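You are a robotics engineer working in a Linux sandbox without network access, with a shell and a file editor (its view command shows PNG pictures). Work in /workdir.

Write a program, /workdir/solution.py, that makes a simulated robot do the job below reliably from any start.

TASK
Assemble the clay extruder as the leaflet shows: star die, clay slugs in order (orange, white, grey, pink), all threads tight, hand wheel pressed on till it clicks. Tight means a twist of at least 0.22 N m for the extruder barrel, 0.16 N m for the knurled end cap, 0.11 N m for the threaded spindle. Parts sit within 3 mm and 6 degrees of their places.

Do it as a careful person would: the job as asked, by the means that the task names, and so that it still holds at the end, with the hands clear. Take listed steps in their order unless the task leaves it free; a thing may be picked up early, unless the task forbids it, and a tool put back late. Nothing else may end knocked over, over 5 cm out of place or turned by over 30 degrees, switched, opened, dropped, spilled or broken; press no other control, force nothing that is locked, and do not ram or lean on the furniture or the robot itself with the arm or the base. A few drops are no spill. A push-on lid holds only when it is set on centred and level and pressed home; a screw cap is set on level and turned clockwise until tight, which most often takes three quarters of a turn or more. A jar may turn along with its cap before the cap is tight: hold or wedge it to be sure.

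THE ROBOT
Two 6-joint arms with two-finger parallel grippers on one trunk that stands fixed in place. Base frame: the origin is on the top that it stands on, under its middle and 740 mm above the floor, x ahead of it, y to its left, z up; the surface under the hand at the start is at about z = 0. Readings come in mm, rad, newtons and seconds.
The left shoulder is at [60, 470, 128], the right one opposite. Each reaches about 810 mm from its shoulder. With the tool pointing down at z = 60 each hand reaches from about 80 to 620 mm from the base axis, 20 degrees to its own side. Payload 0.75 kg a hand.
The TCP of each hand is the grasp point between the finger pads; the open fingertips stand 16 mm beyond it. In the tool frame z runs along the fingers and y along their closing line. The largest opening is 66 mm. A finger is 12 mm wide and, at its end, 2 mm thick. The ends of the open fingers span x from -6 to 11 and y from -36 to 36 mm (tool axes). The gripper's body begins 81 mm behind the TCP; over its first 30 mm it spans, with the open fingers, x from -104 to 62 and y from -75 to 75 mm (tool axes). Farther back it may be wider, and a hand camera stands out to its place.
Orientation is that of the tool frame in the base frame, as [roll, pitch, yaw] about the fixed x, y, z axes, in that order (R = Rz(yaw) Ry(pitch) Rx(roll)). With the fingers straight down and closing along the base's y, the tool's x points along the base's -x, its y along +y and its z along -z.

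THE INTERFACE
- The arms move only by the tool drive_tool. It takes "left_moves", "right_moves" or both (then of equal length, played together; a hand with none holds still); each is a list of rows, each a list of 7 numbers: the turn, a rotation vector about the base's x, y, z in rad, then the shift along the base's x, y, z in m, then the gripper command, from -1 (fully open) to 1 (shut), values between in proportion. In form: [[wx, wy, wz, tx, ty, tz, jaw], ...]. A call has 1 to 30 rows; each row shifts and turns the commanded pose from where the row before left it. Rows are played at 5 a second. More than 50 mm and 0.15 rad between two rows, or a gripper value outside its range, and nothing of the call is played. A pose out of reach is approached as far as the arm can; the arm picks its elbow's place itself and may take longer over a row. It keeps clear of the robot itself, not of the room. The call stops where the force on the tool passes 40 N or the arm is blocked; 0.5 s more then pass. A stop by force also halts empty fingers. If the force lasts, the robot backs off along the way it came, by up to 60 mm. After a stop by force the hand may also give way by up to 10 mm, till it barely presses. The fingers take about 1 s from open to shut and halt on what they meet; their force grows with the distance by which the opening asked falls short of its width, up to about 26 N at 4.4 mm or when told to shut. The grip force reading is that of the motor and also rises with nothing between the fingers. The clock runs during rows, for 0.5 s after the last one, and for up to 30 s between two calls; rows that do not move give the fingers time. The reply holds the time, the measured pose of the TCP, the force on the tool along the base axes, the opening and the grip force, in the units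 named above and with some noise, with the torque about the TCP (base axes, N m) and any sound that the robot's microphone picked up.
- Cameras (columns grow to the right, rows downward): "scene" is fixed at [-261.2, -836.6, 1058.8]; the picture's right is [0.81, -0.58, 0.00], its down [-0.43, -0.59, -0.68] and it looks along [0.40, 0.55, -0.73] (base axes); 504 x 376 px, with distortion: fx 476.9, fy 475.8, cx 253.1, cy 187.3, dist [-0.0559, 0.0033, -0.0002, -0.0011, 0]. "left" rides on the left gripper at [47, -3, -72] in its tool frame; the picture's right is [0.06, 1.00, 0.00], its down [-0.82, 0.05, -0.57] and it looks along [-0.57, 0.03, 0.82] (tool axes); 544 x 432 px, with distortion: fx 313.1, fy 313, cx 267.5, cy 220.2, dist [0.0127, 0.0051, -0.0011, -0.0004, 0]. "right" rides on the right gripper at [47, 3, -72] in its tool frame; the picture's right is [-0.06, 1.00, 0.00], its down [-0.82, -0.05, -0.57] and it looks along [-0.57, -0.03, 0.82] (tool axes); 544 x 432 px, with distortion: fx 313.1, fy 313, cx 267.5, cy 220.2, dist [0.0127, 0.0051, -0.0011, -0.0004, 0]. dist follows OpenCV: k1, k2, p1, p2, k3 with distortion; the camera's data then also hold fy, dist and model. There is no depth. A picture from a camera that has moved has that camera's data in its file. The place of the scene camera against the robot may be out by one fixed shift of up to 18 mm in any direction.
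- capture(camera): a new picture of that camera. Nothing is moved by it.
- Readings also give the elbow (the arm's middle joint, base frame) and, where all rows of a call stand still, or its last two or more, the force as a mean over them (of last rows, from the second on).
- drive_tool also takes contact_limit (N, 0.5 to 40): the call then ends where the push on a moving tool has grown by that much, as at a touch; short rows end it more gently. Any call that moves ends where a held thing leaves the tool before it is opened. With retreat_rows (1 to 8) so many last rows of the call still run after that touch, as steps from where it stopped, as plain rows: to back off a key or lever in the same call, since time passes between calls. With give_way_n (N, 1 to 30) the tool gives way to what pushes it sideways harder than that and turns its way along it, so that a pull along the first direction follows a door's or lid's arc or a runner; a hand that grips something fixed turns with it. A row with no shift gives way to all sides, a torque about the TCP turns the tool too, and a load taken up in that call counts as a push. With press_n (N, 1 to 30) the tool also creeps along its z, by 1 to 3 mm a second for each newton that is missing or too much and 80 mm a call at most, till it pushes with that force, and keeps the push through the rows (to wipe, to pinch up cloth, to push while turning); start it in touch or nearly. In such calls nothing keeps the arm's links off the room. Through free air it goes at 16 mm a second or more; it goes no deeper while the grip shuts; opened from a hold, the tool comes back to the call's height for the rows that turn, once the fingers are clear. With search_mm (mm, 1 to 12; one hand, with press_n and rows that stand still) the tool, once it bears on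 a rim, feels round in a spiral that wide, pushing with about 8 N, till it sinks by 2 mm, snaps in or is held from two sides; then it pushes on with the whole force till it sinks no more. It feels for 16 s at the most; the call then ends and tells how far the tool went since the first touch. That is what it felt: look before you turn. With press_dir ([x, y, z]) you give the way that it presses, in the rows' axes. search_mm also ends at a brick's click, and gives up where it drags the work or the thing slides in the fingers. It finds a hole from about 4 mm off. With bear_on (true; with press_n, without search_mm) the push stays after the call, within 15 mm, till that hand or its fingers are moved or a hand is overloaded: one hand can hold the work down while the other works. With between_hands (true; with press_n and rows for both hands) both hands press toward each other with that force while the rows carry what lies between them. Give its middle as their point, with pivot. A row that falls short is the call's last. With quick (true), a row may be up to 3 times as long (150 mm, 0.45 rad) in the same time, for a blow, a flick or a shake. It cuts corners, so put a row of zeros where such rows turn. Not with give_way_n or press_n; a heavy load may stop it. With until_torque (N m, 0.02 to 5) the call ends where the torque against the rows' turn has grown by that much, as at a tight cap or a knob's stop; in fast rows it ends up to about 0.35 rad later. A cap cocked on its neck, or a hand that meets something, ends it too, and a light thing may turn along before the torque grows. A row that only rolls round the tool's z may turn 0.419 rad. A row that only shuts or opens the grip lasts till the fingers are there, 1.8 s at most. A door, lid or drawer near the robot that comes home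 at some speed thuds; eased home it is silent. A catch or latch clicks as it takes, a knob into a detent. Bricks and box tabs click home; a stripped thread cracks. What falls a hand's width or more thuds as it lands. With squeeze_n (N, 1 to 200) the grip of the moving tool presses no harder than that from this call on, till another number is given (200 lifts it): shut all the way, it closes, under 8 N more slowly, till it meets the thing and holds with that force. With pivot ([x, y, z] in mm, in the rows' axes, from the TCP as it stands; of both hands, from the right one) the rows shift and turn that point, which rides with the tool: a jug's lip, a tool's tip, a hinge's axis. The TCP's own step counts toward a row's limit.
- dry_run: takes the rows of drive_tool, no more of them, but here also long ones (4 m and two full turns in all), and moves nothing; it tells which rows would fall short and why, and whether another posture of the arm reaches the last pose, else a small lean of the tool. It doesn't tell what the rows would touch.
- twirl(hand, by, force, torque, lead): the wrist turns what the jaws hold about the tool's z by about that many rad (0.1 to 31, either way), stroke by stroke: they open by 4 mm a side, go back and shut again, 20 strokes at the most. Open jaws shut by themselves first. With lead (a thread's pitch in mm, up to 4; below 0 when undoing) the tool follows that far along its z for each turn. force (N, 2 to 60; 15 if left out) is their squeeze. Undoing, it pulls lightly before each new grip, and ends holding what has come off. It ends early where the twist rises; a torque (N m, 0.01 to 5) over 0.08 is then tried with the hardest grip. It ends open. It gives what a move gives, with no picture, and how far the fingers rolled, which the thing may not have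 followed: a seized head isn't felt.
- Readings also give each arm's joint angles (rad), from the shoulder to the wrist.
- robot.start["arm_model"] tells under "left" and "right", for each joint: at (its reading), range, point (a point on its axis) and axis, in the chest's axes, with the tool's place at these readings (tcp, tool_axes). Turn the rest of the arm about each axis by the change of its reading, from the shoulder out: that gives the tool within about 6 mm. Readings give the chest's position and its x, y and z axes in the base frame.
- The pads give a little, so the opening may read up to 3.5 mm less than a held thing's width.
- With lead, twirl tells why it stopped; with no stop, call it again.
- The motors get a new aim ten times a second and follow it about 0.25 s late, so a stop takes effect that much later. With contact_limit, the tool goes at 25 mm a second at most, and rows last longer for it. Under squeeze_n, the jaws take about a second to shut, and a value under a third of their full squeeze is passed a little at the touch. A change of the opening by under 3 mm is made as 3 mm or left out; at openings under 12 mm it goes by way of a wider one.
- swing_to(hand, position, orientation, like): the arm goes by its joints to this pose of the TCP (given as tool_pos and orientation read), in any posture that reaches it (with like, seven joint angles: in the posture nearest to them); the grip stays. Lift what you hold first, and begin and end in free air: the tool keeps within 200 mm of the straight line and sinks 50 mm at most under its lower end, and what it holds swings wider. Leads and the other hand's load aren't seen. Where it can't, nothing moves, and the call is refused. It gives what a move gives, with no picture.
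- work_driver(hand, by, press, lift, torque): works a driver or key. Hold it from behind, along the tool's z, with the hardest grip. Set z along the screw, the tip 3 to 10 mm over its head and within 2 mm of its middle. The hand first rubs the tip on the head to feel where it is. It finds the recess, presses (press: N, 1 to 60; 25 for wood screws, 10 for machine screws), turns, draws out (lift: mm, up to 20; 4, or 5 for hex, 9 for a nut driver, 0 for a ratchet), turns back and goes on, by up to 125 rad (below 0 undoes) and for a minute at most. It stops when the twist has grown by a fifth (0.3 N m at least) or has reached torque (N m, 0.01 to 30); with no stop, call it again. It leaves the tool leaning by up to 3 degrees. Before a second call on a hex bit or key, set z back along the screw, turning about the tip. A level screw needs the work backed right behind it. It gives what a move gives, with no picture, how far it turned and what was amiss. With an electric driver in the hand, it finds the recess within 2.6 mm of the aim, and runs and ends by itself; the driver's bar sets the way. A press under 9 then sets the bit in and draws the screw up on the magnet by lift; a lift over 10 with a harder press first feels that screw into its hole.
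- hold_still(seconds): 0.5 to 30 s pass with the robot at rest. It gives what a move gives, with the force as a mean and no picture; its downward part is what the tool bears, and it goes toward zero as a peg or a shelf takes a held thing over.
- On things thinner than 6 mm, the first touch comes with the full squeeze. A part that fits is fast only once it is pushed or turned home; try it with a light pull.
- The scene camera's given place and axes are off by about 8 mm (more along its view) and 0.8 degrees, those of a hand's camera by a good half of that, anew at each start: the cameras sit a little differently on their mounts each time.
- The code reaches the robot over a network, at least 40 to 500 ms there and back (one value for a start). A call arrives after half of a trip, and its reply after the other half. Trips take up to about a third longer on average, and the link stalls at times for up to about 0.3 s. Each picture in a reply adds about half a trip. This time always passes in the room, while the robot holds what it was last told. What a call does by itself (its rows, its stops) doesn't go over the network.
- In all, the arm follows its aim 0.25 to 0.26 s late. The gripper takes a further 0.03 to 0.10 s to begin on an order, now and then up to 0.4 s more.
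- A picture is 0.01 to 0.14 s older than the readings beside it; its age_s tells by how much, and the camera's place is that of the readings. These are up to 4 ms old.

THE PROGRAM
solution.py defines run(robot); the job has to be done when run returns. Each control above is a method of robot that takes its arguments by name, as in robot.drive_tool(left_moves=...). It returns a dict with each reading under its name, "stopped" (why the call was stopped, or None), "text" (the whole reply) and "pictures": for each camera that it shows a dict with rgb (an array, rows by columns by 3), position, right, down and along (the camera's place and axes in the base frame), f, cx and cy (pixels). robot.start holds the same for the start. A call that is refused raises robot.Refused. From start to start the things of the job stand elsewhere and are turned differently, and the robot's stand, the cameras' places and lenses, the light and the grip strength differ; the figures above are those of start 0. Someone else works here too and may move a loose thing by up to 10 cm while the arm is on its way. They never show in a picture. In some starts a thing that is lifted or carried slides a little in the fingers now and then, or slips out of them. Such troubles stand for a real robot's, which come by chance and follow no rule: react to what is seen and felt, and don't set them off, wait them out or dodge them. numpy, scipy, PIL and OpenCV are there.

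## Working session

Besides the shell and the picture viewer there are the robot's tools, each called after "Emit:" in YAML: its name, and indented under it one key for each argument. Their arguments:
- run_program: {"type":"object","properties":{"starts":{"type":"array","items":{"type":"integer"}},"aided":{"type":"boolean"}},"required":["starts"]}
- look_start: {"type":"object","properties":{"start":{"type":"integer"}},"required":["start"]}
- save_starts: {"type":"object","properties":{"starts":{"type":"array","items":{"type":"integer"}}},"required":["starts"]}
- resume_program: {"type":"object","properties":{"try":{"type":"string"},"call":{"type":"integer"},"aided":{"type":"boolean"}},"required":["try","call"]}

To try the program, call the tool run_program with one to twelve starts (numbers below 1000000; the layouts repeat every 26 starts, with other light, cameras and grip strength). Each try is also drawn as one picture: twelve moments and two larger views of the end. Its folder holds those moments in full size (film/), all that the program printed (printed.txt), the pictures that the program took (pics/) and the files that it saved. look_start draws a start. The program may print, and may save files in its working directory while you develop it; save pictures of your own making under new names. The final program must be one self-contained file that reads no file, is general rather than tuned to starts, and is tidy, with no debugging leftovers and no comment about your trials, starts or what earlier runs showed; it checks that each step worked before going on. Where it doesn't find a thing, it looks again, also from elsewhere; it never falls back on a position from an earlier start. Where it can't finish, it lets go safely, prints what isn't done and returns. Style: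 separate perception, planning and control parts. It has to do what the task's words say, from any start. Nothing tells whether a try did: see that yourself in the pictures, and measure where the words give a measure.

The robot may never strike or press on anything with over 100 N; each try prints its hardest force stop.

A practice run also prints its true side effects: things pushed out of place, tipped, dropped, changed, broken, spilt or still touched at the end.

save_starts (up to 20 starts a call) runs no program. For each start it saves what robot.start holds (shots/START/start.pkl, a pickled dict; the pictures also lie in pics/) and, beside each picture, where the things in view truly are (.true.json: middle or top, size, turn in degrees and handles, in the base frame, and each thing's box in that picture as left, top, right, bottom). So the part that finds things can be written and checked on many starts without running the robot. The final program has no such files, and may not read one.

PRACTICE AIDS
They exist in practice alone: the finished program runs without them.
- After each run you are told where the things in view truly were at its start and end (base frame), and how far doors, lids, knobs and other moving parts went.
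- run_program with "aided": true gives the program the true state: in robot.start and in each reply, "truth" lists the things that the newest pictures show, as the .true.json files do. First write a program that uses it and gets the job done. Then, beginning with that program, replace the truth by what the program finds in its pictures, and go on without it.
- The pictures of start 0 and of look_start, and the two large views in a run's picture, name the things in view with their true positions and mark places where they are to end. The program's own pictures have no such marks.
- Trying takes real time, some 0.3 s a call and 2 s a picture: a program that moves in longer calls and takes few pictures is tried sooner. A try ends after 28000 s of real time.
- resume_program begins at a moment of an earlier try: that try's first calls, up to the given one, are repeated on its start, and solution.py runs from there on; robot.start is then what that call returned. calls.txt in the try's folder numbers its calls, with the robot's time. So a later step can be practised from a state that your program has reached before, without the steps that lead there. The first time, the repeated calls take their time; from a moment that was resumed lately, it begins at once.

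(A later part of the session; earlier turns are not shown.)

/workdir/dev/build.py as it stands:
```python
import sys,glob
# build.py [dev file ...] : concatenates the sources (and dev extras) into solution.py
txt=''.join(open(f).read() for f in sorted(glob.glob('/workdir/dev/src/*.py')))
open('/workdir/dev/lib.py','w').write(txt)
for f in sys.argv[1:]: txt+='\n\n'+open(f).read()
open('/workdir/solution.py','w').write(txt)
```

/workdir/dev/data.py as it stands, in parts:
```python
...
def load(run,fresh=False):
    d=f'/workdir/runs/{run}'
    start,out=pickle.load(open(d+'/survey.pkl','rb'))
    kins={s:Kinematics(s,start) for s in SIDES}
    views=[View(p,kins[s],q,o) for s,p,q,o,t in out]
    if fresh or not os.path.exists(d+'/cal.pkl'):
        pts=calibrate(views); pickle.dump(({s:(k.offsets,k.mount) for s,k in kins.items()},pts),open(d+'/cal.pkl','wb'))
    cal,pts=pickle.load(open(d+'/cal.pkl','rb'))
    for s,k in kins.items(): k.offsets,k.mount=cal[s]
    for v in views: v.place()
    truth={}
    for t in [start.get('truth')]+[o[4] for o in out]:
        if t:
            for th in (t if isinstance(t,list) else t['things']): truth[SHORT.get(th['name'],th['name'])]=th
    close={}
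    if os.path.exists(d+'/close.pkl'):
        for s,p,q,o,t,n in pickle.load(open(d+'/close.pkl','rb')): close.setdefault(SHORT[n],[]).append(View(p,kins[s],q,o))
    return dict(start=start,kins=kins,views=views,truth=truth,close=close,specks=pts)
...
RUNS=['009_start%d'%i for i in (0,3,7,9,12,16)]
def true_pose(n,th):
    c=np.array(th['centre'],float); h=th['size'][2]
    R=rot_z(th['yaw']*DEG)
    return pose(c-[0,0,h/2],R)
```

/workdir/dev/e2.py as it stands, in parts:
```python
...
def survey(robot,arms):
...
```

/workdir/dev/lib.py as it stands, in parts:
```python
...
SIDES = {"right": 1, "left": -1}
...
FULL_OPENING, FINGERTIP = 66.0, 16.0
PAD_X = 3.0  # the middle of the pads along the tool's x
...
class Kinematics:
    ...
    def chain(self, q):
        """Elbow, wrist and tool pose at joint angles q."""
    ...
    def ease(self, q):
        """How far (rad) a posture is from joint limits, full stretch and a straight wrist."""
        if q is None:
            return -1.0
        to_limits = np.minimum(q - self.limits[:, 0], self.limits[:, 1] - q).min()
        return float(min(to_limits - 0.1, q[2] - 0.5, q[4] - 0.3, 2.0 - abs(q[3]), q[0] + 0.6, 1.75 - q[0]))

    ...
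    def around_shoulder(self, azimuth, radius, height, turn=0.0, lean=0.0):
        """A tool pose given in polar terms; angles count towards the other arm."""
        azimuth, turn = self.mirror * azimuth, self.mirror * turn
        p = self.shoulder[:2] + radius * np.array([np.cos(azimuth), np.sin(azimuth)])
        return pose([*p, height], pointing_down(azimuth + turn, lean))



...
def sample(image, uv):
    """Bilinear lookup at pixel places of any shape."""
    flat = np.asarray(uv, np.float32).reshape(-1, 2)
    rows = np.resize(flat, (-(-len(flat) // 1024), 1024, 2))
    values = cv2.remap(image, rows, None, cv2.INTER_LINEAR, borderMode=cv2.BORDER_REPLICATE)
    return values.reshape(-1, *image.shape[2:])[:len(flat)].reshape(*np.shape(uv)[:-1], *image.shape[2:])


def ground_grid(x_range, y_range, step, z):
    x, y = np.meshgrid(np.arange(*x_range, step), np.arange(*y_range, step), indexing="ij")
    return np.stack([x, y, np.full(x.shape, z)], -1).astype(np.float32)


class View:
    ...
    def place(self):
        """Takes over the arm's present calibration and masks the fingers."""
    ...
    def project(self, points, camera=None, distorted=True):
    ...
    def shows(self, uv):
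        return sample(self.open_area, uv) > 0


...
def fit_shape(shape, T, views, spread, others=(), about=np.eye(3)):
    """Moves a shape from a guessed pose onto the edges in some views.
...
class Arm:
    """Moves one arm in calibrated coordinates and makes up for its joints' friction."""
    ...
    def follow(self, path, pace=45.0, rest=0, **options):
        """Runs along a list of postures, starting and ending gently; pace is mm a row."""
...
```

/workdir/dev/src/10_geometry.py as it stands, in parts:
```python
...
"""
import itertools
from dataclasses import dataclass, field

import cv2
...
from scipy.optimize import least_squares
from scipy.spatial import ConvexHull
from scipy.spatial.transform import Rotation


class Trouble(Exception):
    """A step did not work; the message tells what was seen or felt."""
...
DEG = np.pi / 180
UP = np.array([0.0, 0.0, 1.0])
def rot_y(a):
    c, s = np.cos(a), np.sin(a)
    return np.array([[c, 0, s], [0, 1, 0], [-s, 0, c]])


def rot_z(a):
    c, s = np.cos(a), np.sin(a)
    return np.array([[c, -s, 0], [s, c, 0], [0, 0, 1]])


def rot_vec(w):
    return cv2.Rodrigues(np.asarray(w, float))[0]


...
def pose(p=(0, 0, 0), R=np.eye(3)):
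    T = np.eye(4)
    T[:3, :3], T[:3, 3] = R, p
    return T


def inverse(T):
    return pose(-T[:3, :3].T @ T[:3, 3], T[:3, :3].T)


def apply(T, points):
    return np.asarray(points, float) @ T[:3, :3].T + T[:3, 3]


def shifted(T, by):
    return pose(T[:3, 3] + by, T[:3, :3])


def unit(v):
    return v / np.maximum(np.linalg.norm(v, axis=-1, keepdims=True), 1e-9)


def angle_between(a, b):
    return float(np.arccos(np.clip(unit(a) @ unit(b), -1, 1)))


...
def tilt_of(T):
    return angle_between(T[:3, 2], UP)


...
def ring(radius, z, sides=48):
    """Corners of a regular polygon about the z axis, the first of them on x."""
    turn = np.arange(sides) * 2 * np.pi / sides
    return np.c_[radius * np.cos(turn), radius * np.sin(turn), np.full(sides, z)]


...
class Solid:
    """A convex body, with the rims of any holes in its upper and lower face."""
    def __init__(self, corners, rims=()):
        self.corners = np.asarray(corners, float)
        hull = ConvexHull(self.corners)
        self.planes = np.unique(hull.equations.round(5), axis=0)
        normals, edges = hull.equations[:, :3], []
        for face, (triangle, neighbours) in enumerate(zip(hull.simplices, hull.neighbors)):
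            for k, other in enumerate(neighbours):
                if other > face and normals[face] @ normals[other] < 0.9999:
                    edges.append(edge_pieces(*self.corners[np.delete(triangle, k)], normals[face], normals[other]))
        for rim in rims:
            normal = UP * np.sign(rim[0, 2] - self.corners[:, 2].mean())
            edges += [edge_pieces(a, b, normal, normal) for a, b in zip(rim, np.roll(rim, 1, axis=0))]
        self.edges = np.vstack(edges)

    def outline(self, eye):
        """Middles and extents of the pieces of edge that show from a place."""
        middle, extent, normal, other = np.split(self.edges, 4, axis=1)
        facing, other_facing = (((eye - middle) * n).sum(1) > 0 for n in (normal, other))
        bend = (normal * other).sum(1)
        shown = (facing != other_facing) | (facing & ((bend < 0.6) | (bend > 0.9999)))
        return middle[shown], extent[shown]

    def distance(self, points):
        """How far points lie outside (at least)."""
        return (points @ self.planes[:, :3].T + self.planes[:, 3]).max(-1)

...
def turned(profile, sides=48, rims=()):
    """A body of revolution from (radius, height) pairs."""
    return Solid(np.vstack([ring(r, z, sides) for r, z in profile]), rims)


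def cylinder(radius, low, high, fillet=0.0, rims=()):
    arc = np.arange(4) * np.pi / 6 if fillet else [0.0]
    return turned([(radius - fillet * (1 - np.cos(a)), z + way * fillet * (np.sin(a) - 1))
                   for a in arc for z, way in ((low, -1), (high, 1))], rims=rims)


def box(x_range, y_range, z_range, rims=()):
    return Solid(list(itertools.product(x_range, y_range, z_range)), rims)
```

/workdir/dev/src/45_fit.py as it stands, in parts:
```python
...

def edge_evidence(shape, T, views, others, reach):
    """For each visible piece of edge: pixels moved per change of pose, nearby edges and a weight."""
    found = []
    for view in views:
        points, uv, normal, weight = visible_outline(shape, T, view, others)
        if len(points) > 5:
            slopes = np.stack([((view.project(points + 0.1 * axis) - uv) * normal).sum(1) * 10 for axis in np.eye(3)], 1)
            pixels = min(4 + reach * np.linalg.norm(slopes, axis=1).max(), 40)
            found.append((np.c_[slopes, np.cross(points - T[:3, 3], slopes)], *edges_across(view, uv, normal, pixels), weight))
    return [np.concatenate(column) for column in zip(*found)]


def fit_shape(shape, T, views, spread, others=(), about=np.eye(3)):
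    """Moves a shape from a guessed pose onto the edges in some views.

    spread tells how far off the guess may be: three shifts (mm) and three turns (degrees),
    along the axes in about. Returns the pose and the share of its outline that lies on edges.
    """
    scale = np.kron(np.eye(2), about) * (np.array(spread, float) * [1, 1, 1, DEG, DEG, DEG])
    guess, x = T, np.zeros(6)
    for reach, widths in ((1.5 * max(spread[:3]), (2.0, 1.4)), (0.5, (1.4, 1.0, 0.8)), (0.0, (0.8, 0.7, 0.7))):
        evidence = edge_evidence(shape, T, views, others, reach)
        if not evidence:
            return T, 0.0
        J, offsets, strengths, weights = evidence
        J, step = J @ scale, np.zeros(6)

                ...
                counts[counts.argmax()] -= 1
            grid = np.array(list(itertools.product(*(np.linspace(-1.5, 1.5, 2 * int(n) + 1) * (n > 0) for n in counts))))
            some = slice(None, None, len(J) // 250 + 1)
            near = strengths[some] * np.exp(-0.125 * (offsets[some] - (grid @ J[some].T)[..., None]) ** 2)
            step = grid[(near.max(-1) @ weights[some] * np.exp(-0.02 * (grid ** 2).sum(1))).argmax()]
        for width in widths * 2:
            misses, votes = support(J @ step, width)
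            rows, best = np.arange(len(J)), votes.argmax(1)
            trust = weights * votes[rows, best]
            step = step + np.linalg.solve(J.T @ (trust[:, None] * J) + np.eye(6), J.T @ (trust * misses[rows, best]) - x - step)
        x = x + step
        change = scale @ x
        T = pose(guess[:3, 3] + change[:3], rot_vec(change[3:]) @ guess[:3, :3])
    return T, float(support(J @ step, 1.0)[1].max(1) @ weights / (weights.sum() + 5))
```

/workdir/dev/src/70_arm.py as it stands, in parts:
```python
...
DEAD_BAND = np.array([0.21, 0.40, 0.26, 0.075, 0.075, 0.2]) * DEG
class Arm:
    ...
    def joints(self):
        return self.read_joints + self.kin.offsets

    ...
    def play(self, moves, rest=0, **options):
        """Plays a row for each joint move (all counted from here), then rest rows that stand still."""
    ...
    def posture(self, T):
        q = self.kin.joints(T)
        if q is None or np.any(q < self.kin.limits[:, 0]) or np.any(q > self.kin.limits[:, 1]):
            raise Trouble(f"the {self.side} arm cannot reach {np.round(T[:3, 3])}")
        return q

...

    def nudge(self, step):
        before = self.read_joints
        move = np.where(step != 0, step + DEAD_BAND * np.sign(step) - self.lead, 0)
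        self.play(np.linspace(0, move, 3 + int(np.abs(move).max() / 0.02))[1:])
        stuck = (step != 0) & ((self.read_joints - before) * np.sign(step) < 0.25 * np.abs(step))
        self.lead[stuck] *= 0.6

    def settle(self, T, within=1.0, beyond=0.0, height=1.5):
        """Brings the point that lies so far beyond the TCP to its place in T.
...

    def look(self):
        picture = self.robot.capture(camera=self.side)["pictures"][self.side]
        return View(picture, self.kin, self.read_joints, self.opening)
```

View /workdir/out/a.png

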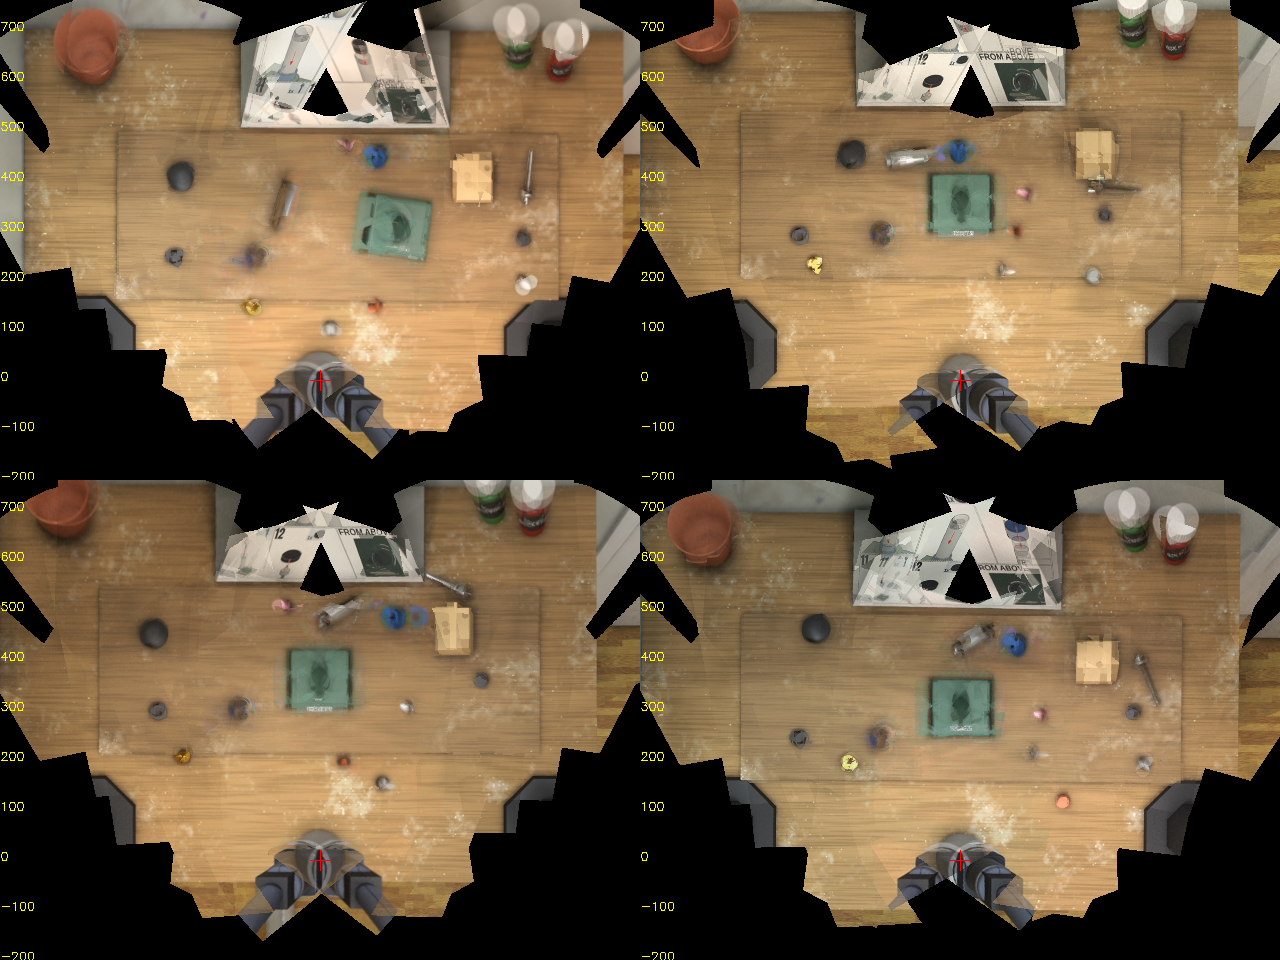

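```bash
cd /workdir; cat > dev/src/30_things.py <<'E'


# ======================================================================================
# Models: the things (each stands on its own z = 0, with its axis along z)
# ======================================================================================

BOARD = np.array([330.0, 880.0, 9.0])
SLUGS = ("orange slug", "white slug", "grey slug", "pink slug")
SHAPES = {
    "board": [box((-165, 165), (-440, 440), (0, 9))],
    "leaflet": [Solid([(x, y, z) for x, z in ((0, 0), (195, 0), (195, 265)) for y in (-210, 210)])],
    "block": [box((-40, 40), (-40, 40), (0, 45), rims=[ring(5.3, 45)])],
    "stand": [box((-69.3, 69.3), (-59, 59), (0, 14)), cylinder(32, 14, 44, rims=[ring(23.7, 44, 6) @ rot_z(30 * DEG)])],
    "holder": [cylinder(21.7, 16, 35, rims=[ring(18.7, 35)])],
    "star die": [cylinder(16.3, 0, 8.7)],
    "square die": [cylinder(16.3, 0, 8.7)],
    "barrel": [cylinder(17, 0, 95, rims=[ring(15, 0), ring(15, 95)])],
    **dict.fromkeys(SLUGS, [turned([(11.8, 0), (13.1, 4), (13.5, 8), (13.1, 12), (11.8, 16)])]),
    "piston": [cylinder(13.4, 0, 18)],
    "cap": [turned([(22, 0), (22, 21.5), (20.5, 23)], rims=[ring(5.8, 23)])],
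    "spindle": [cylinder(5, 0, 80), cylinder(14, 80, 96), cylinder(4, 96, 108)],
    "wheel": [turned([(27, 0), (27, 13.2), (22, 17), (5, 19)])],
}


@dataclass(frozen=True)
class Part:
    """How a part is handled."""
    width: float  # between the pads
    height: float
    tips: float  # how high the fingertips stay when it is taken from above
    squeeze: float
    side_holds: tuple  # heights on its axis at which it can be taken from the side
    either_way_up: bool = False


PARTS = {
    "holder": Part(43.5, 35, 21, 20, (25,)),
    "star die": Part(33, 9, 2.5, 15, (4.5,), True),
    "barrel": Part(34, 95, 70, 26, (60, 50, 70), True),
    **dict.fromkeys(SLUGS, Part(27, 16, 4.5, 4, (8,), True)),
    "piston": Part(27, 18, 7, 15, (9,)),
    "cap": Part(44.5, 23, 7, 20, (12,)),
    "spindle": Part(28, 108, 80, 26, (88,)),
    "wheel": Part(54, 19, 3, 26, (8,)),
}
E
cat > dev/src/60_plan.py <<'E'


# ======================================================================================
# Planning: room to move
# ======================================================================================

HOVER = 55.0  # the hand looks at a thing from so far back along its approach
POST = [cylinder(60, 0, 700)]
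ARM_FOOT = [cylinder(105, 0, 25), cylinder(70, 25, 170)]


def hand_spheres(opening):
    """Spheres (x, y, z, radius) that cover the fingers, gripper and camera, in the tool frame."""
    spheres = []
    for back in (0, 7, 15, 25, 37, 50, 65, 80):
        for x, y in itertools.product((-1.5 - 0.37 * back, PAD_X, 9 + 0.19 * back), (0.1 * back, 2 + 0.46 * back)):
            spheres += [(x, side * (opening / 2 + y), FINGERTIP - back, 0) for side in (1, -1)]
    spheres += itertools.product(np.linspace(-97, 55, 9), np.linspace(-68, 68, 8), (-88, -108), [11])
    spheres += [(50, -12, -80, 24), (50, 12, -80, 24), (0, 0, -140, 55), (0, 0, -190, 45)]
    return np.array(spheres, float)


def load_spheres(name, held):
    """Spheres along a held part, in the tool frame."""
    corners = np.vstack([solid.corners[::6] for solid in SHAPES[name]])
    low, high = corners[corners[:, 2].argmin()], corners[corners[:, 2].argmax()]
    axis = np.linspace([0, 0, low[2] + low[0]], [0, 0, high[2] - low[0]], 6) if high[2] > 50 else np.zeros((0, 3))
    return np.vstack([np.c_[apply(held, corners), np.zeros(len(corners))], np.c_[apply(held, axis), np.full(len(axis), low[0])]])


class Scene:
    """Where the things are believed to be, and what else stands on the table."""

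    def __init__(self):
        self.poses = {}
        self.clutter = np.zeros((0, 3))  # points on things that are no part of the job
        self.assembled = []

    def middle(self, name):
        corners = np.vstack([solid.corners for solid in SHAPES[name]])
        return apply(self.poses[name], [0, 0, corners[:, 2].max() / 2])

    def inside_board(self, point):
        """How far a point lies inside the board's outline."""
        return float((BOARD[:2] / 2 - np.abs(apply(inverse(self.poses["board"]), point)[:2])).min())

    def level(self, point):
        return BOARD[2] if self.inside_board(point) > 0 else 0.0

    def bodies(self, ignore=()):
        things = [(SHAPES[name], T) for name, T in self.poses.items() if name not in ignore]
        return things + [(POST, pose())] + [(ARM_FOOT, pose([60, y, 0])) for y in (-470, 470)]

    def gaps(self, spheres, ignore=()):
        """The least distance of some spheres from the things, and from the table or board."""
        centres, radii = spheres[:, :3], spheres[:, 3]
        to_things = 50.0
        for shape, T in self.bodies((*ignore, "board")):
            local = apply(inverse(T), centres)
            for solid in shape:
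                near = np.maximum(solid.low - local, local - solid.high).max(1) - radii < to_things
                if near.any():
                    to_things = min(to_things, (solid.distance(local[near]) - radii[near]).min())
        low = centres[:, 2] - radii < 100
        if len(self.clutter) and low.any():
            to_things = min(to_things, (cdist(centres[low], self.clutter).min(1) - radii[low]).min())
        to_board = SHAPES["board"][0].distance(apply(inverse(self.poses["board"]), centres))
        return to_things, (np.minimum(to_board, centres[:, 2]) - radii).min()

    def room(self, kin, q, spheres, ignore=()):
        """Gaps of an arm in some posture, with spheres that ride on its tool."""
        elbow, wrist, tool = kin.chain(q)
        forearm = np.c_[np.linspace(wrist, elbow, 8), np.full(8, 38.0)]
        return self.gaps(np.vstack([np.c_[apply(tool, spheres[:, :3]), spheres[:, 3]], forearm]), ignore)


def backed_off(T, distance):
    return shifted(T, -distance * T[:3, 2])


def raised(q, angle):
    """A posture with the arm swung up about the shoulder and the hand kept as it points."""
    return q + angle * np.array([0, -1, 0, 0, np.cos(q[3]), 0])


def plan_route(scene, kin, start, goal, spheres, ignore=()):
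    """Postures that lead from start to goal through free air."""
    def margin(q):
        return min(scene.room(kin, q, spheres, ignore))

    needed = min(12.0, margin(start) - 1, margin(goal) - 1)

    def free(path):
        for a, b in zip([start, *path], path):
            steps = np.linspace(a, b, 2 + int(np.abs(b - a) @ [500, 500, 400, 150, 200, 60] / 22))[1:]
            if any(kin.ease(q) < -0.12 or margin(q) < needed for q in steps):
                return False
        return True

    def hub(q, radius, height):
        return kin.joints(kin.around_shoulder(q[0], radius, height))

    lifts = sorted(itertools.product((0, 0.1, 0.22, 0.36), repeat=2), key=sum)
    paths = [[raised(start, a), raised(goal, b), goal] for a, b in lifts]
    for (radius, height), (a, b) in itertools.product(((260, 280), (200, 330), (300, 370)), lifts[::3]):
        paths.append([raised(start, a), hub(start, radius, height), hub(goal, radius, height), raised(goal, b), goal])
    for path in paths:
        if free(path):
            return path
    raise Trouble("no free way was found for the hand")


# ======================================================================================
# Planning: grasps and places
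# ======================================================================================


@dataclass
class Grasp:
    arm: "Arm"
    tool: np.ndarray  # in the base frame
    held: np.ndarray  # the part in the tool frame
    slant: float  # between the fingers and the part's axis; 0 is from above
    opening: float
    cost: float


def turned_over(T, name):
    return T @ pose([0, 0, PARTS[name].height], rot_y(np.pi))


def holds(name):
    """Ways to hold a part: its pose in the tool frame, the slant and how poor the hold is."""
    part = PARTS[name]
    yield pose([PAD_X / 2, 0, FINGERTIP + part.tips], rot_y(np.pi)), 0.0, 0.0
    for slant in np.array([12, 22, 32, 45, 55, 65, 78, 90]) * DEG:
        for way, (rank, height), depth in itertools.product((1, -1), enumerate(part.side_holds), (5, 10)):
            held = pose([PAD_X, 0, depth], rot_y(np.pi + way * slant)) @ pose([0, 0, -height])
            yield held, slant, 0.3 * rank + 0.1 * (depth - 5)


def strain(kin, q):
    """How awkward a posture is."""
    return 0.25 * abs(q[5]) + 0.4 * abs(q[3]) + 3 * max(0.0, 0.25 - kin.ease(q))


def fits(scene, kin, tool, spheres, ignore, back):
    """The least gap while the hand comes in along a line, or None where that cannot be done."""
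    least = 50.0
    for share in (0, 0.35, 1):
        q = kin.joints(shifted(tool, share * back))
        if kin.ease(q) <= 0:
            return None
        to_things, to_table = scene.room(kin, q, spheres, ignore)
        if to_things < 3 or to_table < 1.5:
            return None
        least = min(least, to_things)
    return least


def find_grasps(scene, arms, name, wanted=lambda slant: True):
    """All ways in which these arms can take a part where it lies, the best first."""
    part, found = PARTS[name], []
    ends = [scene.poses[name]]
    if part.either_way_up and tilt_of(ends[0]) > 50 * DEG:
        ends.append(turned_over(ends[0], name))
    hands = [(o, hand_spheres(o)) for o in sorted({min(part.width + spare, FULL_OPENING) for spare in (24, 12)}, reverse=True)]
    for (held, slant, poor), T, spin in itertools.product(holds(name), ends, np.arange(0, 360, 12) * DEG):
        tool = T @ pose(R=rot_z(spin)) @ inverse(held)
        lean = angle_between(tool[:3, 2], -UP)
        if lean > 58 * DEG or not wanted(slant):
            continue
        for arm, (opening, spheres) in itertools.product(arms, hands):
            gap = fits(scene, arm.kin, tool, spheres, [name], -HOVER * tool[:3, 2])
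            if gap is not None:
                cost = poor + lean + 3 * abs(tool[2, 1]) + strain(arm.kin, arm.kin.joints(tool))
                cost += 0.15 * max(0.0, 12 - gap) + 0.05 * (part.width + 24 - opening)
                found.append(Grasp(arm, tool, held, slant, opening, cost))
    return sorted(found, key=lambda grasp: grasp.cost)


def plan_release(scene, arm, name, held, place, spins=np.arange(0, 360, 15) * DEG, ignore=(), rise=30.0):
    """The best tool pose that brings a held part to a place, spun about the upright; None if there is none."""
    spheres = hand_spheres(min(PARTS[name].width + 16, FULL_OPENING))
    tools = [pose(place[:3, 3], rot_z(spin) @ place[:3, :3]) @ inverse(held) for spin in spins]
    tools = [(tool, arm.kin.joints(tool)) for tool in tools]
    tools = sorted((t for t in tools if arm.kin.ease(t[1]) > 0), key=lambda t: strain(arm.kin, t[1]))
    for tool, _ in tools:
        if all(fits(scene, arm.kin, tool, spheres, [name, *ignore], back) for back in (rise * UP, -35 * tool[:3, 2])):
            return tool
    return None


def free_spots(scene, name, radius, keep_clear=()):
    """Level places on the board or table with room for a part: point and gap to the nearest thing."""
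    for x, y in itertools.product(np.arange(110, 460, 20.0), np.arange(-420, 160, 20.0)):
        point = np.array([x, y, scene.level([x, y, 0])])
        if abs(scene.inside_board(point)) > radius + 14:
            gap = scene.gaps(np.array([[x, y, point[2] + 8, radius]]), [name])[0]
            gap = min([gap, *(np.linalg.norm(point[:2] - c) - r - radius for c, r in keep_clear)])
            if gap > 16:
                yield point, gap
E
python3 - <<'E'
s=open('/workdir/dev/src/10_geometry.py').read()
s=s.replace("from scipy.spatial import ConvexHull\n","from scipy.spatial import ConvexHull\nfrom scipy.spatial.distance import cdist\n")
s=s.replace("        hull = ConvexHull(self.corners)\n","        self.low, self.high = self.corners.min(0), self.corners.max(0)\n        hull = ConvexHull(self.corners)\n")
s=s.replace('''    return float(np.arccos(np.clip(unit(a) @ unit(b), -1, 1)))''','''    return math.acos(max(-1.0, min(1.0, a @ b / math.sqrt((a @ a) * (b @ b)))))''').replace("import itertools\n","import itertools\nimport math\n")
s=s.replace("c, s = np.cos(a), np.sin(a)","c, s = math.cos(a), math.sin(a)")
open('/workdir/dev/src/10_geometry.py','w').write(s)
s=open('/workdir/dev/src/45_fit.py').read()
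s=s.replace("def edge_evidence(shape, T, views, others, reach):","def edge_evidence(shape, T, views, others, reach, pivot):").replace("points - T[:3, 3], slopes","points - pivot, slopes")
s=s.replace("others=(), about=np.eye(3)):","others=(), about=None):")
s=s.replace("""    along the axes in about. Returns""","""    along the axes of the pose about. Returns""")
s=s.replace("    scale = np.kron(np.eye(2), about) *","    about = pose(T[:3, 3]) if about is None else about\n    scale = np.kron(np.eye(2), about[:3, :3]) *")
s=s.replace("views, others, reach)\n        if not","views, others, reach, about[:3, 3] + scale[:3] @ x)\n        if not")
s=s.replace("trust = weights * votes[rows, best]","trust = 0.3 * weights * votes[rows, best]")
s=s.replace("T = pose(guess[:3, 3] + change[:3], rot_vec(change[3:]) @ guess[:3, :3])","T = pose(about[:3, 3] + change[:3], rot_vec(change[3:])) @ shifted(guess, -about[:3, 3])")
open('/workdir/dev/src/45_fit.py','w').write(s)
s=open('/workdir/dev/src/70_arm.py').read()
old=s[s.index("    def nudge("):s.index("    def look(")]
new='''    def settle(self, T, within=0.5, beyond=0.0, tries=4):
        """Brings the point that lies so far beyond the TCP to its place in T, from above.

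        Joints that slide slowly stop where they should, so each try is a short stroke of them all.
        """
        goal, point = self.posture(T), np.array([0, 0, beyond])
        stroke = self.posture(backed_off(T, 8)) - goal
        way = np.where(stroke < 0, -1, 1)
        stroke = way * np.maximum(np.abs(stroke), 3 * DEAD_BAND + 0.5 * DEG)
        for _ in range(tries):
            end = goal - self.joints - way * DEAD_BAND - self.lead
            self.play([(end + stroke) / 2, *np.linspace(end + stroke, end, 10)], rest=1)
            miss = apply(T, point) - apply(self.tool, point)
            if np.hypot(*miss[:2]) < within and abs(miss[2]) < 0.6 + within:
                break
        return miss

'''
s=s.replace(old,new)
open('/workdir/dev/src/70_arm.py','w').write(s)
E
cat > dev/harness.py <<'E'
import pickle, os, sys, time
np.set_printoptions(precision=2,suppress=True,linewidth=200)
_LOG=open('log.txt','a')
def L(*a): print(*a,file=_LOG,flush=True)
SHORT={'cast extruder stand':'stand','six-sided die holder':'holder','orange clay slug':'orange slug','white clay slug':'white slug','grey clay slug':'grey slug','pink clay slug':'pink slug','extruder piston':'piston','extruder barrel':'barrel','knurled end cap':'cap','threaded spindle':'spindle','hand wheel':'wheel','extruder ware board':'board','spindle block':'block','clay extruder leaflet':'leaflet'}
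class Spy:
    def __init__(s,robot,n=0):
        s.r=robot; s.n=n; s.start=robot.start; s.Refused=robot.Refused; s.truth={}; s.note(robot.start); s.raw=open('raw.txt','a')
    def note(s,rep):
        t=rep.get('truth') or []
        for th in (t if isinstance(t,list) else t['things']): s.truth[SHORT.get(th['name'],th['name'])]=th
    def __getattr__(s,k):
        if k.startswith('__'): raise AttributeError(k)
        f=getattr(s.r,k)
        def g(**kw):
            rep=f(**kw); s.n+=1; s.note(rep); s.last=rep
            opts={a:b for a,b in kw.items() if not a.endswith('_moves')}
            print('#',s.n,k,opts,[(a,len(b)) for a,b in kw.items() if a.endswith('_moves')],file=s.raw); print(rep.get('text'),file=s.raw,flush=True)
            if rep.get('stopped'): L('  #%d'%s.n,k,opts,'STOPPED',rep['stopped'])
            return rep
        return g
E
cat > /tmp/t.py <<'E'
import sys; sys.path.insert(0,'/workdir/dev')
import pickle
s,o=pickle.load(open('/workdir/runs/009_start0/survey.pkl','rb'))
print(s['arm_model']['right']['range']); print(s.keys())
E
python3 /tmp/t.py; head -c 700 runs/009_start0/calls.txt
```

```text
[[-3.05433, 3.05433], [-1.81514, 1.22173], [0.0, 0.0], [0.03491, 3.10669], [-3.05433, 3.05433], [-1.8326, 2.19911], [-3.05433, 3.05433]]
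dict_keys(['stopped', 'text', 'time_s', 'left_tool_pos', 'left_orientation', 'left_force', 'left_moment', 'left_gripper_width', 'left_grasp_force', 'left_joint angles', 'left_elbow', 'right_tool_pos', 'right_orientation', 'right_force', 'right_moment', 'right_gripper_width', 'right_grasp_force', 'right_joint angles', 'right_elbow', 'chest position', 'chest axes', 'truth', 'pictures', 'arm_model'])
1 1.6 s drive_tool
2 4.8 s drive_tool
3 7.2 s drive_tool
4 7.2 s capture
5 9.8 s drive_tool
6 9.9 s capture
7 13.8 s drive_tool
8 13.8 s capture
9 16.1 s drive_tool
10 16.1 s capture
11 18.0 s drive_tool
12 18.0 s capture
13 20.7 s drive_tool
14 20.7 s capture
15 23.0 s drive_tool
16 23.0 s capture
17 26.4 s drive_tool
18 26.6 s capture
19 29.2 s drive_tool
20 31.6 s drive_tool
21 31.6 s capture
22 34.3 s drive_tool
23 34.4 s capture
24 38.2 s drive_tool
25 38.2 s capture
26 40.5 s drive_tool
27 40.6 s capture
28 42.4 s drive_tool
29 42.5 s capture
30 45.3 s drive_tool
31 45.4 s capture
32 47.6 s drive_tool
33 47.6 s capture
34 51.1 s drive_tool
35 51.2 s capture
36 53.8 s drive_tool
37 66.4
```

```bash
cd /workdir; sed -i "s/^SHORT=.*/SHORT={'cast extruder stand':'stand','six-sided die holder':'holder','orange clay slug':'orange slug','white clay slug':'white slug','grey clay slug':'grey slug','pink clay slug':'pink slug','extruder piston':'piston','extruder barrel':'barrel','knurled end cap':'cap','threaded spindle':'spindle','hand wheel':'wheel','extruder ware board':'board','spindle block':'block','clay extruder leaflet':'leaflet'}/" dev/data.py
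python3 - <<'E'
s=open('/workdir/dev/data.py').read()
s=s.replace("close.setdefault(SHORT[n],[])","close.setdefault(SHORT.get(n,n),[])")
open('/workdir/dev/data.py','w').write(s)
E
cat > dev/e1.py <<'E'
def run(robot):
    robot=Spy(robot)
    arms={s:Arm(robot,s) for s in SIDES}; out=[]
    for a in arms.values(): a.follow([a.posture(a.kin.around_shoulder(0,280,260))])
    for a in arms.values():
        for az,r,z,t,l in [(0, 300, 250, 30, -15), (20, 300, 250, -30, -15), (20, 360, 250, 60, -30), (40, 420, 250, 60, -15), (40, 470, 250, 60, 0), (70, 300, 250, 30, -15), (70, 240, 250, 0, -15), (60, 360, 250, -60, -30)]:
            a.follow([a.posture(a.kin.around_shoulder(az*DEG,r,z,t*DEG,l*DEG))],rest=2)
            pic=robot.capture(camera=a.side); out.append((a.side,pic['pictures'][a.side],a.read_joints,a.opening,pic.get('truth')))
        a.follow([a.posture(a.kin.around_shoulder(0,280,260))])
    pickle.dump((robot.start,out),open('survey.pkl','wb'))
E
python3 dev/build.py dev/harness.py dev/e1.py; python3 - <<'E'
import sys; sys.path.insert(0,'/workdir/dev')
from data import *
res={}
for run in RUNS+['008_start2','008_start5']:
    D=load(run)
    b=D['truth']['block']; Tb=true_pose('block',b); sh=fit_shape(SHAPES['block'],Tb,D['views'][:8],(7,7,0,0,0,2))[0][:3,3]-Tb[:3,3]
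    for v in D['views']:
        lg=np.log(v.smooth+6); f=np.dstack([lg[...,0]-lg[...,1],lg[...,2]-lg[...,1],lg[...,1]])
        g=ground_grid((60,530),(-520,520),6,9.); uv=v.project(g); m=v.shows(uv); W=sample(f,uv)[m]; w=np.median(W,0)
        res.setdefault('woodabs',[]).append(w); res.setdefault('wood',[]).extend(W[::20]-w)
        for n,th in D['truth'].items():
            if n not in SHAPES or n in('board','leaflet'): continue
            c=np.array(th['centre'])+sh; c[2]=th['foot_top_z'][1]-(3 if th['tilt']<5 else 6)
            if n=='stand': c[2]=30
            if np.linalg.norm(c-v.eye)>450: continue
            r={'stand':40,'block':25,'holder':20,'cap':15,'star die':12,'square die':12,'spindle':2}.get(n,6)
            uv=v.project(c+ring(r,0,12))
            if v.shows(uv).all():
                uvr=v.project(c*[1,1,0]+ring(max(th['size'])*.75+15,9,24)); ok=v.shows(uvr)
                x=np.median(sample(f,uv),0); x[:2]-=w[:2]; x[2]-=np.median(sample(f,uvr)[ok,2]); res.setdefault(n,[]).append(x)
for n,x in res.items(): print('%-12s'%n,len(x),*[np.percentile(np.array(x)[:,k],[2,15,50,85,98]) for k in range(3)])
E
```

```text
woodabs      128 [0.15 0.17 0.22 0.24 0.28] [-0.39 -0.38 -0.34 -0.31 -0.29] [4.73 4.86 5.02 5.14 5.25]
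wood         28881 [-0.46 -0.06 -0.    0.02  0.04] [-0.07 -0.04 -0.    0.08  0.34] [-0.8  -0.24 -0.    0.14  0.34]
piston       34 [-0.21 -0.2  -0.19 -0.18 -0.18] [0.31 0.32 0.33 0.35 0.36] [-0.54 -0.5  -0.32 -0.22 -0.16]
spindle      26 [-0.19 -0.16 -0.08 -0.01  0.01] [-0.01  0.03  0.13  0.23  0.3 ] [-0.48 -0.34 -0.19 -0.04  0.14]
white slug   31 [-0.28 -0.24 -0.21 -0.19 -0.18] [0.3  0.32 0.33 0.36 0.39] [0.34 0.38 0.47 0.6  0.64]
block        18 [-0.14 -0.09 -0.05 -0.04 -0.04] [-0.02 -0.01  0.02  0.03  0.05] [0.43 0.48 0.55 0.61 0.64]
pink slug    41 [-0.23 -0.11  0.01  0.11  0.12] [0.34 0.35 0.36 0.37 0.38] [0.3  0.36 0.38 0.42 0.45]
barrel       36 [-0.25 -0.23 -0.21 -0.19 -0.18] [0.27 0.28 0.31 0.35 0.38] [0.13 0.23 0.52 0.68 0.72]
cap          34 [-0.74 -0.73 -0.69 -0.56 -0.38] [0.58 0.68 0.74 0.76 0.77] [-0.15 -0.06 -0.02  0.12  0.3 ]
holder       28 [-0.62 -0.51 -0.38 -0.25 -0.22] [0.36 0.41 0.58 0.68 0.73] [-0.68 -0.41 -0.13  0.05  0.12]
orange slug  36 [-0.01  0.06  0.18  0.21  0.23] [0.01 0.02 0.05 0.09 0.11] [-0.13 -0.03  0.02  0.13  0.16]
grey slug    33 [-0.2  -0.19 -0.19 -0.18 -0.17] [0.28 0.28 0.29 0.3  0.31] [0.09 0.16 0.22 0.27 0.3 ]
stand        29 [-0.45 -0.45 -0.43 -0.41 -0.38] [0.16 0.17 0.19 0.2  0.23] [-0.32 -0.29 -0.17 -0.11  0.02]
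wheel        29 [-0.21 -0.21 -0.2  -0.19 -0.19] [0.29 0.31 0.33 0.34 0.35] [-0.71 -0.63 -0.52 -0.32 -0.19]
square die   23 [-0.21 -0.2  -0.19 -0.18 -0.17] [0.31 0.32 0.34 0.34 0.35] [-0.57 -0.51 -0.39 -0.23 -0.17]
star die     31 [-0.23 -0.19 -0.16  0.01  0.05] [-0.7  -0.58 -0.31  0.19  0.28] [-0.22 -0.08  0.27  0.46  0.61]
```

Emit:
run_program:
  starts: [18,20,21,23]
  aided: true

```text
start 18: the program ran to its end; ended at 66 s after 36 calls; force stops 0; side effects: none; picture: runs/014_start18/film.png
truly, at the start (base frame, mm): cast extruder stand middle [356.0, -40.0, 31.0], turned 84.0 degrees; six-sided die holder middle [288.0, 83.0, 27.0], turned -88.0 degrees; star die middle [228.0, 189.0, 14.0], turned -80.0 degrees; orange clay slug middle [205.0, 52.0, 17.0], turned -169.0 degrees; white clay slug middle [263.0, -268.0, 17.0], turned -86.0 degrees; grey clay slug middle [311.0, -369.0, 17.0], turned -58.0 degrees; pink clay slug middle [378.0, -250.0, 17.0], turned -48.0 degrees; extruder piston middle [357.0, -444.0, 18.0], turned -2.0 degrees; extruder barrel middle [503.0, 3.0, 26.0], turned 114.0 degrees; knurled end cap middle [346.0, -184.0, 21.0], turned 167.0 degrees; threaded spindle middle [416.0, -438.0, 20.0], turned 101.0 degrees; hand wheel middle [431.0, 222.0, 19.0], turned 24.0 degrees; extruder ware board middle [372.0, -75.0, 5.0], turned -88.0 degrees; square die middle [283.0, 248.0, 14.0], turned -88.0 degrees; clay extruder leaflet middle [644.0, -50.0, 133.0], turned -90.0 degrees; spindle block middle [449.0, -343.0, 32.0], turned -88.0 degrees
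truly, at the end (base frame, mm): cast extruder stand middle [356.0, -40.0, 31.0], turned 84.0 degrees; six-sided die holder middle [288.0, 83.0, 27.0], turned -88.0 degrees; star die middle [228.0, 189.0, 14.0], turned -80.0 degrees; orange clay slug middle [205.0, 52.0, 17.0], turned -169.0 degrees; white clay slug middle [263.0, -268.0, 17.0], turned -86.0 degrees; grey clay slug middle [311.0, -369.0, 17.0], turned -58.0 degrees; pink clay slug middle [378.0, -250.0, 17.0], turned -48.0 degrees; extruder piston middle [357.0, -444.0, 18.0], turned -2.0 degrees; extruder barrel middle [503.0, 3.0, 26.0], turned 114.0 degrees; knurled end cap middle [346.0, -184.0, 21.0], turned 167.0 degrees; threaded spindle middle [416.0, -438.0, 20.0], turned 101.0 degrees; hand wheel middle [431.0, 222.0, 19.0], turned 24.0 degrees; spindle block middle [449.0, -343.0, 32.0], turned -88.0 degrees; square die middle [283.0, 248.0, 14.0], turned -88.0 degrees; sealed red paint pot middle [666.0, -477.0, 31.0], turned -78.0 degrees; terracotta pinch bowl middle [666.0, 453.0, 26.0], turned -90.0 degrees

start 20: the program ran to its end; ended at 53 s after 36 calls; force stops 0; side effects: none; picture: runs/014_start20/film.png
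truly, at the start (base frame, mm): cast extruder stand middle [351.0, 0.0, 31.0], turned -90.0 degrees; six-sided die holder middle [291.0, 160.0, 27.0], turned -90.0 degrees; star die middle [241.0, -21.0, 14.0], turned -28.0 degrees; orange clay slug middle [236.0, -91.0, 17.0], turned -71.0 degrees; white clay slug middle [113.0, -98.0, 8.0], turned 99.0 degrees; grey clay slug middle [319.0, -161.0, 17.0], turned -105.0 degrees; pink clay slug middle [392.0, 112.0, 17.0], turned 178.0 degrees; extruder piston middle [339.0, -403.0, 18.0], turned -12.0 degrees; extruder barrel middle [497.0, 8.0, 26.0], turned 16.0 degrees; knurled end cap middle [503.0, -158.0, 21.0], turned -20.0 degrees; threaded spindle middle [567.0, -228.0, 14.0], turned -122.0 degrees; hand wheel middle [493.0, 231.0, 19.0], turned 8.0 degrees; spindle block middle [441.0, -270.0, 32.0], turned -90.0 degrees; extruder ware board middle [371.0, 0.0, 5.0], turned -90.0 degrees; square die middle [291.0, 325.0, 14.0], turned -90.0 degrees; clay extruder leaflet middle [644.0, 0.0, 133.0], turned -90.0 degrees
truly, at the end (base frame, mm): cast extruder stand middle [351.0, 0.0, 31.0], turned -90.0 degrees; six-sided die holder middle [291.0, 160.0, 27.0], turned -90.0 degrees; star die middle [241.0, -21.0, 14.0], turned -28.0 degrees; orange clay slug middle [236.0, -91.0, 17.0], turned -71.0 degrees; white clay slug middle [113.0, -98.0, 8.0], turned 99.0 degrees; grey clay slug middle [319.0, -161.0, 17.0], turned -105.0 degrees; pink clay slug middle [392.0, 112.0, 17.0], turned 178.0 degrees; extruder piston middle [339.0, -403.0, 18.0], turned -12.0 degrees; extruder barrel middle [497.0, 8.0, 26.0], turned 16.0 degrees; knurled end cap middle [503.0, -158.0, 21.0], turned -20.0 degrees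; threaded spindle middle [567.0, -228.0, 14.0], turned -122.0 degrees; hand wheel middle [493.0, 231.0, 19.0], turned 8.0 degrees; square die middle [291.0, 325.0, 14.0], turned -90.0 degrees; spindle block middle [441.0, -270.0, 32.0], turned -90.0 degrees; sealed red paint pot middle [666.0, -427.0, 31.0], turned -78.0 degrees; sealed green paint pot middle [691.0, -347.0, 31.0], turned -78.0 degrees

start 21: the program ran to its end; ended at 54 s after 36 calls; force stops 0; side effects: none; picture: runs/014_start21/film.png
truly, at the start (base frame, mm): cast extruder stand middle [360.0, 19.0, 31.0], turned -7.0 degrees; six-sided die holder middle [289.0, 169.0, 27.0], turned -92.0 degrees; star die middle [195.0, -56.0, 13.0], turned 126.0 degrees; orange clay slug middle [254.0, -63.0, 17.0], turned 8.0 degrees; white clay slug middle [233.0, -396.0, 17.0], turned -151.0 degrees; grey clay slug middle [215.0, -175.0, 17.0], turned 134.0 degrees; pink clay slug middle [509.0, -30.0, 17.0], turned 14.0 degrees; extruder piston middle [330.0, -293.0, 18.0], turned 10.0 degrees; extruder barrel middle [499.0, 109.0, 26.0], turned -130.0 degrees; knurled end cap middle [419.0, -140.0, 21.0], turned 29.0 degrees; threaded spindle middle [521.0, -260.0, 16.0], turned 17.0 degrees; hand wheel middle [389.0, 346.0, 19.0], turned 156.0 degrees; spindle block middle [427.0, -265.0, 32.0], turned -92.0 degrees; extruder ware board middle [364.0, 7.0, 5.0], turned -92.0 degrees; square die middle [293.0, 334.0, 14.0], turned -92.0 degrees; clay extruder leaflet middle [644.0, 0.0, 133.0], turned -90.0 degrees
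truly, at the end (base frame, mm): cast extruder stand middle [360.0, 19.0, 31.0], turned -7.0 degrees; six-sided die holder middle [289.0, 169.0, 27.0], turned -92.0 degrees; star die middle [195.0, -56.0, 13.0], turned 126.0 degrees; orange clay slug middle [254.0, -63.0, 17.0], turned 8.0 degrees; white clay slug middle [233.0, -396.0, 17.0], turned -151.0 degrees; grey clay slug middle [215.0, -175.0, 17.0], turned 134.0 degrees; pink clay slug middle [509.0, -30.0, 17.0], turned 14.0 degrees; extruder piston middle [330.0, -293.0, 18.0], turned 10.0 degrees; extruder barrel middle [499.0, 109.0, 26.0], turned -130.0 degrees; knurled end cap middle [419.0, -140.0, 21.0], turned 29.0 degrees; threaded spindle middle [521.0, -260.0, 16.0], turned 17.0 degrees; hand wheel middle [389.0, 346.0, 19.0], turned 156.0 degrees; square die middle [293.0, 334.0, 14.0], turned -92.0 degrees; spindle block middle [427.0, -265.0, 32.0], turned -92.0 degrees; sealed red paint pot middle [666.0, -427.0, 31.0], turned -78.0 degrees; terracotta pinch bowl middle [666.0, 503.0, 26.0], turned -90.0 degrees

start 23: the program ran to its end; ended at 67 s after 36 calls; force stops 0; side effects: none; picture: runs/014_start23/film.png
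truly, at the start (base frame, mm): cast extruder stand middle [350.0, -10.0, 31.0], turned -91.0 degrees; six-sided die holder middle [124.0, 71.0, 18.0], turned 46.0 degrees; star die middle [256.0, 155.0, 14.0], turned -93.0 degrees; orange clay slug middle [268.0, -416.0, 17.0], turned 91.0 degrees; white clay slug middle [210.0, -401.0, 17.0], turned -112.0 degrees; grey clay slug middle [250.0, -67.0, 17.0], turned -128.0 degrees; pink clay slug middle [372.0, -159.0, 17.0], turned -95.0 degrees; extruder piston middle [328.0, -321.0, 18.0], turned 80.0 degrees; extruder barrel middle [473.0, -28.0, 26.0], turned -87.0 degrees; knurled end cap middle [361.0, 134.0, 21.0], turned 31.0 degrees; threaded spindle middle [510.0, -276.0, 20.0], turned -121.0 degrees; hand wheel middle [464.0, 222.0, 19.0], turned 164.0 degrees; extruder ware board middle [370.0, -10.0, 5.0], turned -91.0 degrees; spindle block middle [436.0, -281.0, 32.0], turned -91.0 degrees; clay extruder leaflet middle [644.0, 0.0, 133.0], turned -90.0 degrees; square die middle [294.0, 316.0, 14.0], turned -91.0 degrees
truly, at the end (base frame, mm): cast extruder stand middle [350.0, -10.0, 31.0], turned -91.0 degrees; six-sided die holder middle [124.0, 71.0, 18.0], turned 46.0 degrees; star die middle [256.0, 155.0, 14.0], turned -93.0 degrees; orange clay slug middle [268.0, -416.0, 17.0], turned 91.0 degrees; white clay slug middle [210.0, -401.0, 17.0], turned -112.0 degrees; grey clay slug middle [250.0, -67.0, 17.0], turned -128.0 degrees; pink clay slug middle [372.0, -159.0, 17.0], turned -95.0 degrees; extruder piston middle [328.0, -321.0, 18.0], turned 80.0 degrees; extruder barrel middle [473.0, -28.0, 26.0], turned -87.0 degrees; knurled end cap middle [361.0, 134.0, 21.0], turned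 31.0 degrees; threaded spindle middle [510.0, -276.0, 20.0], turned -121.0 degrees; hand wheel middle [464.0, 222.0, 19.0], turned 164.0 degrees; square die middle [294.0, 316.0, 14.0], turned -91.0 degrees; spindle block middle [436.0, -281.0, 32.0], turned -91.0 degrees; sealed red paint pot middle [666.0, -427.0, 31.0], turned -78.0 degrees; terracotta pinch bowl middle [666.0, 503.0, 26.0], turned -90.0 degrees
```

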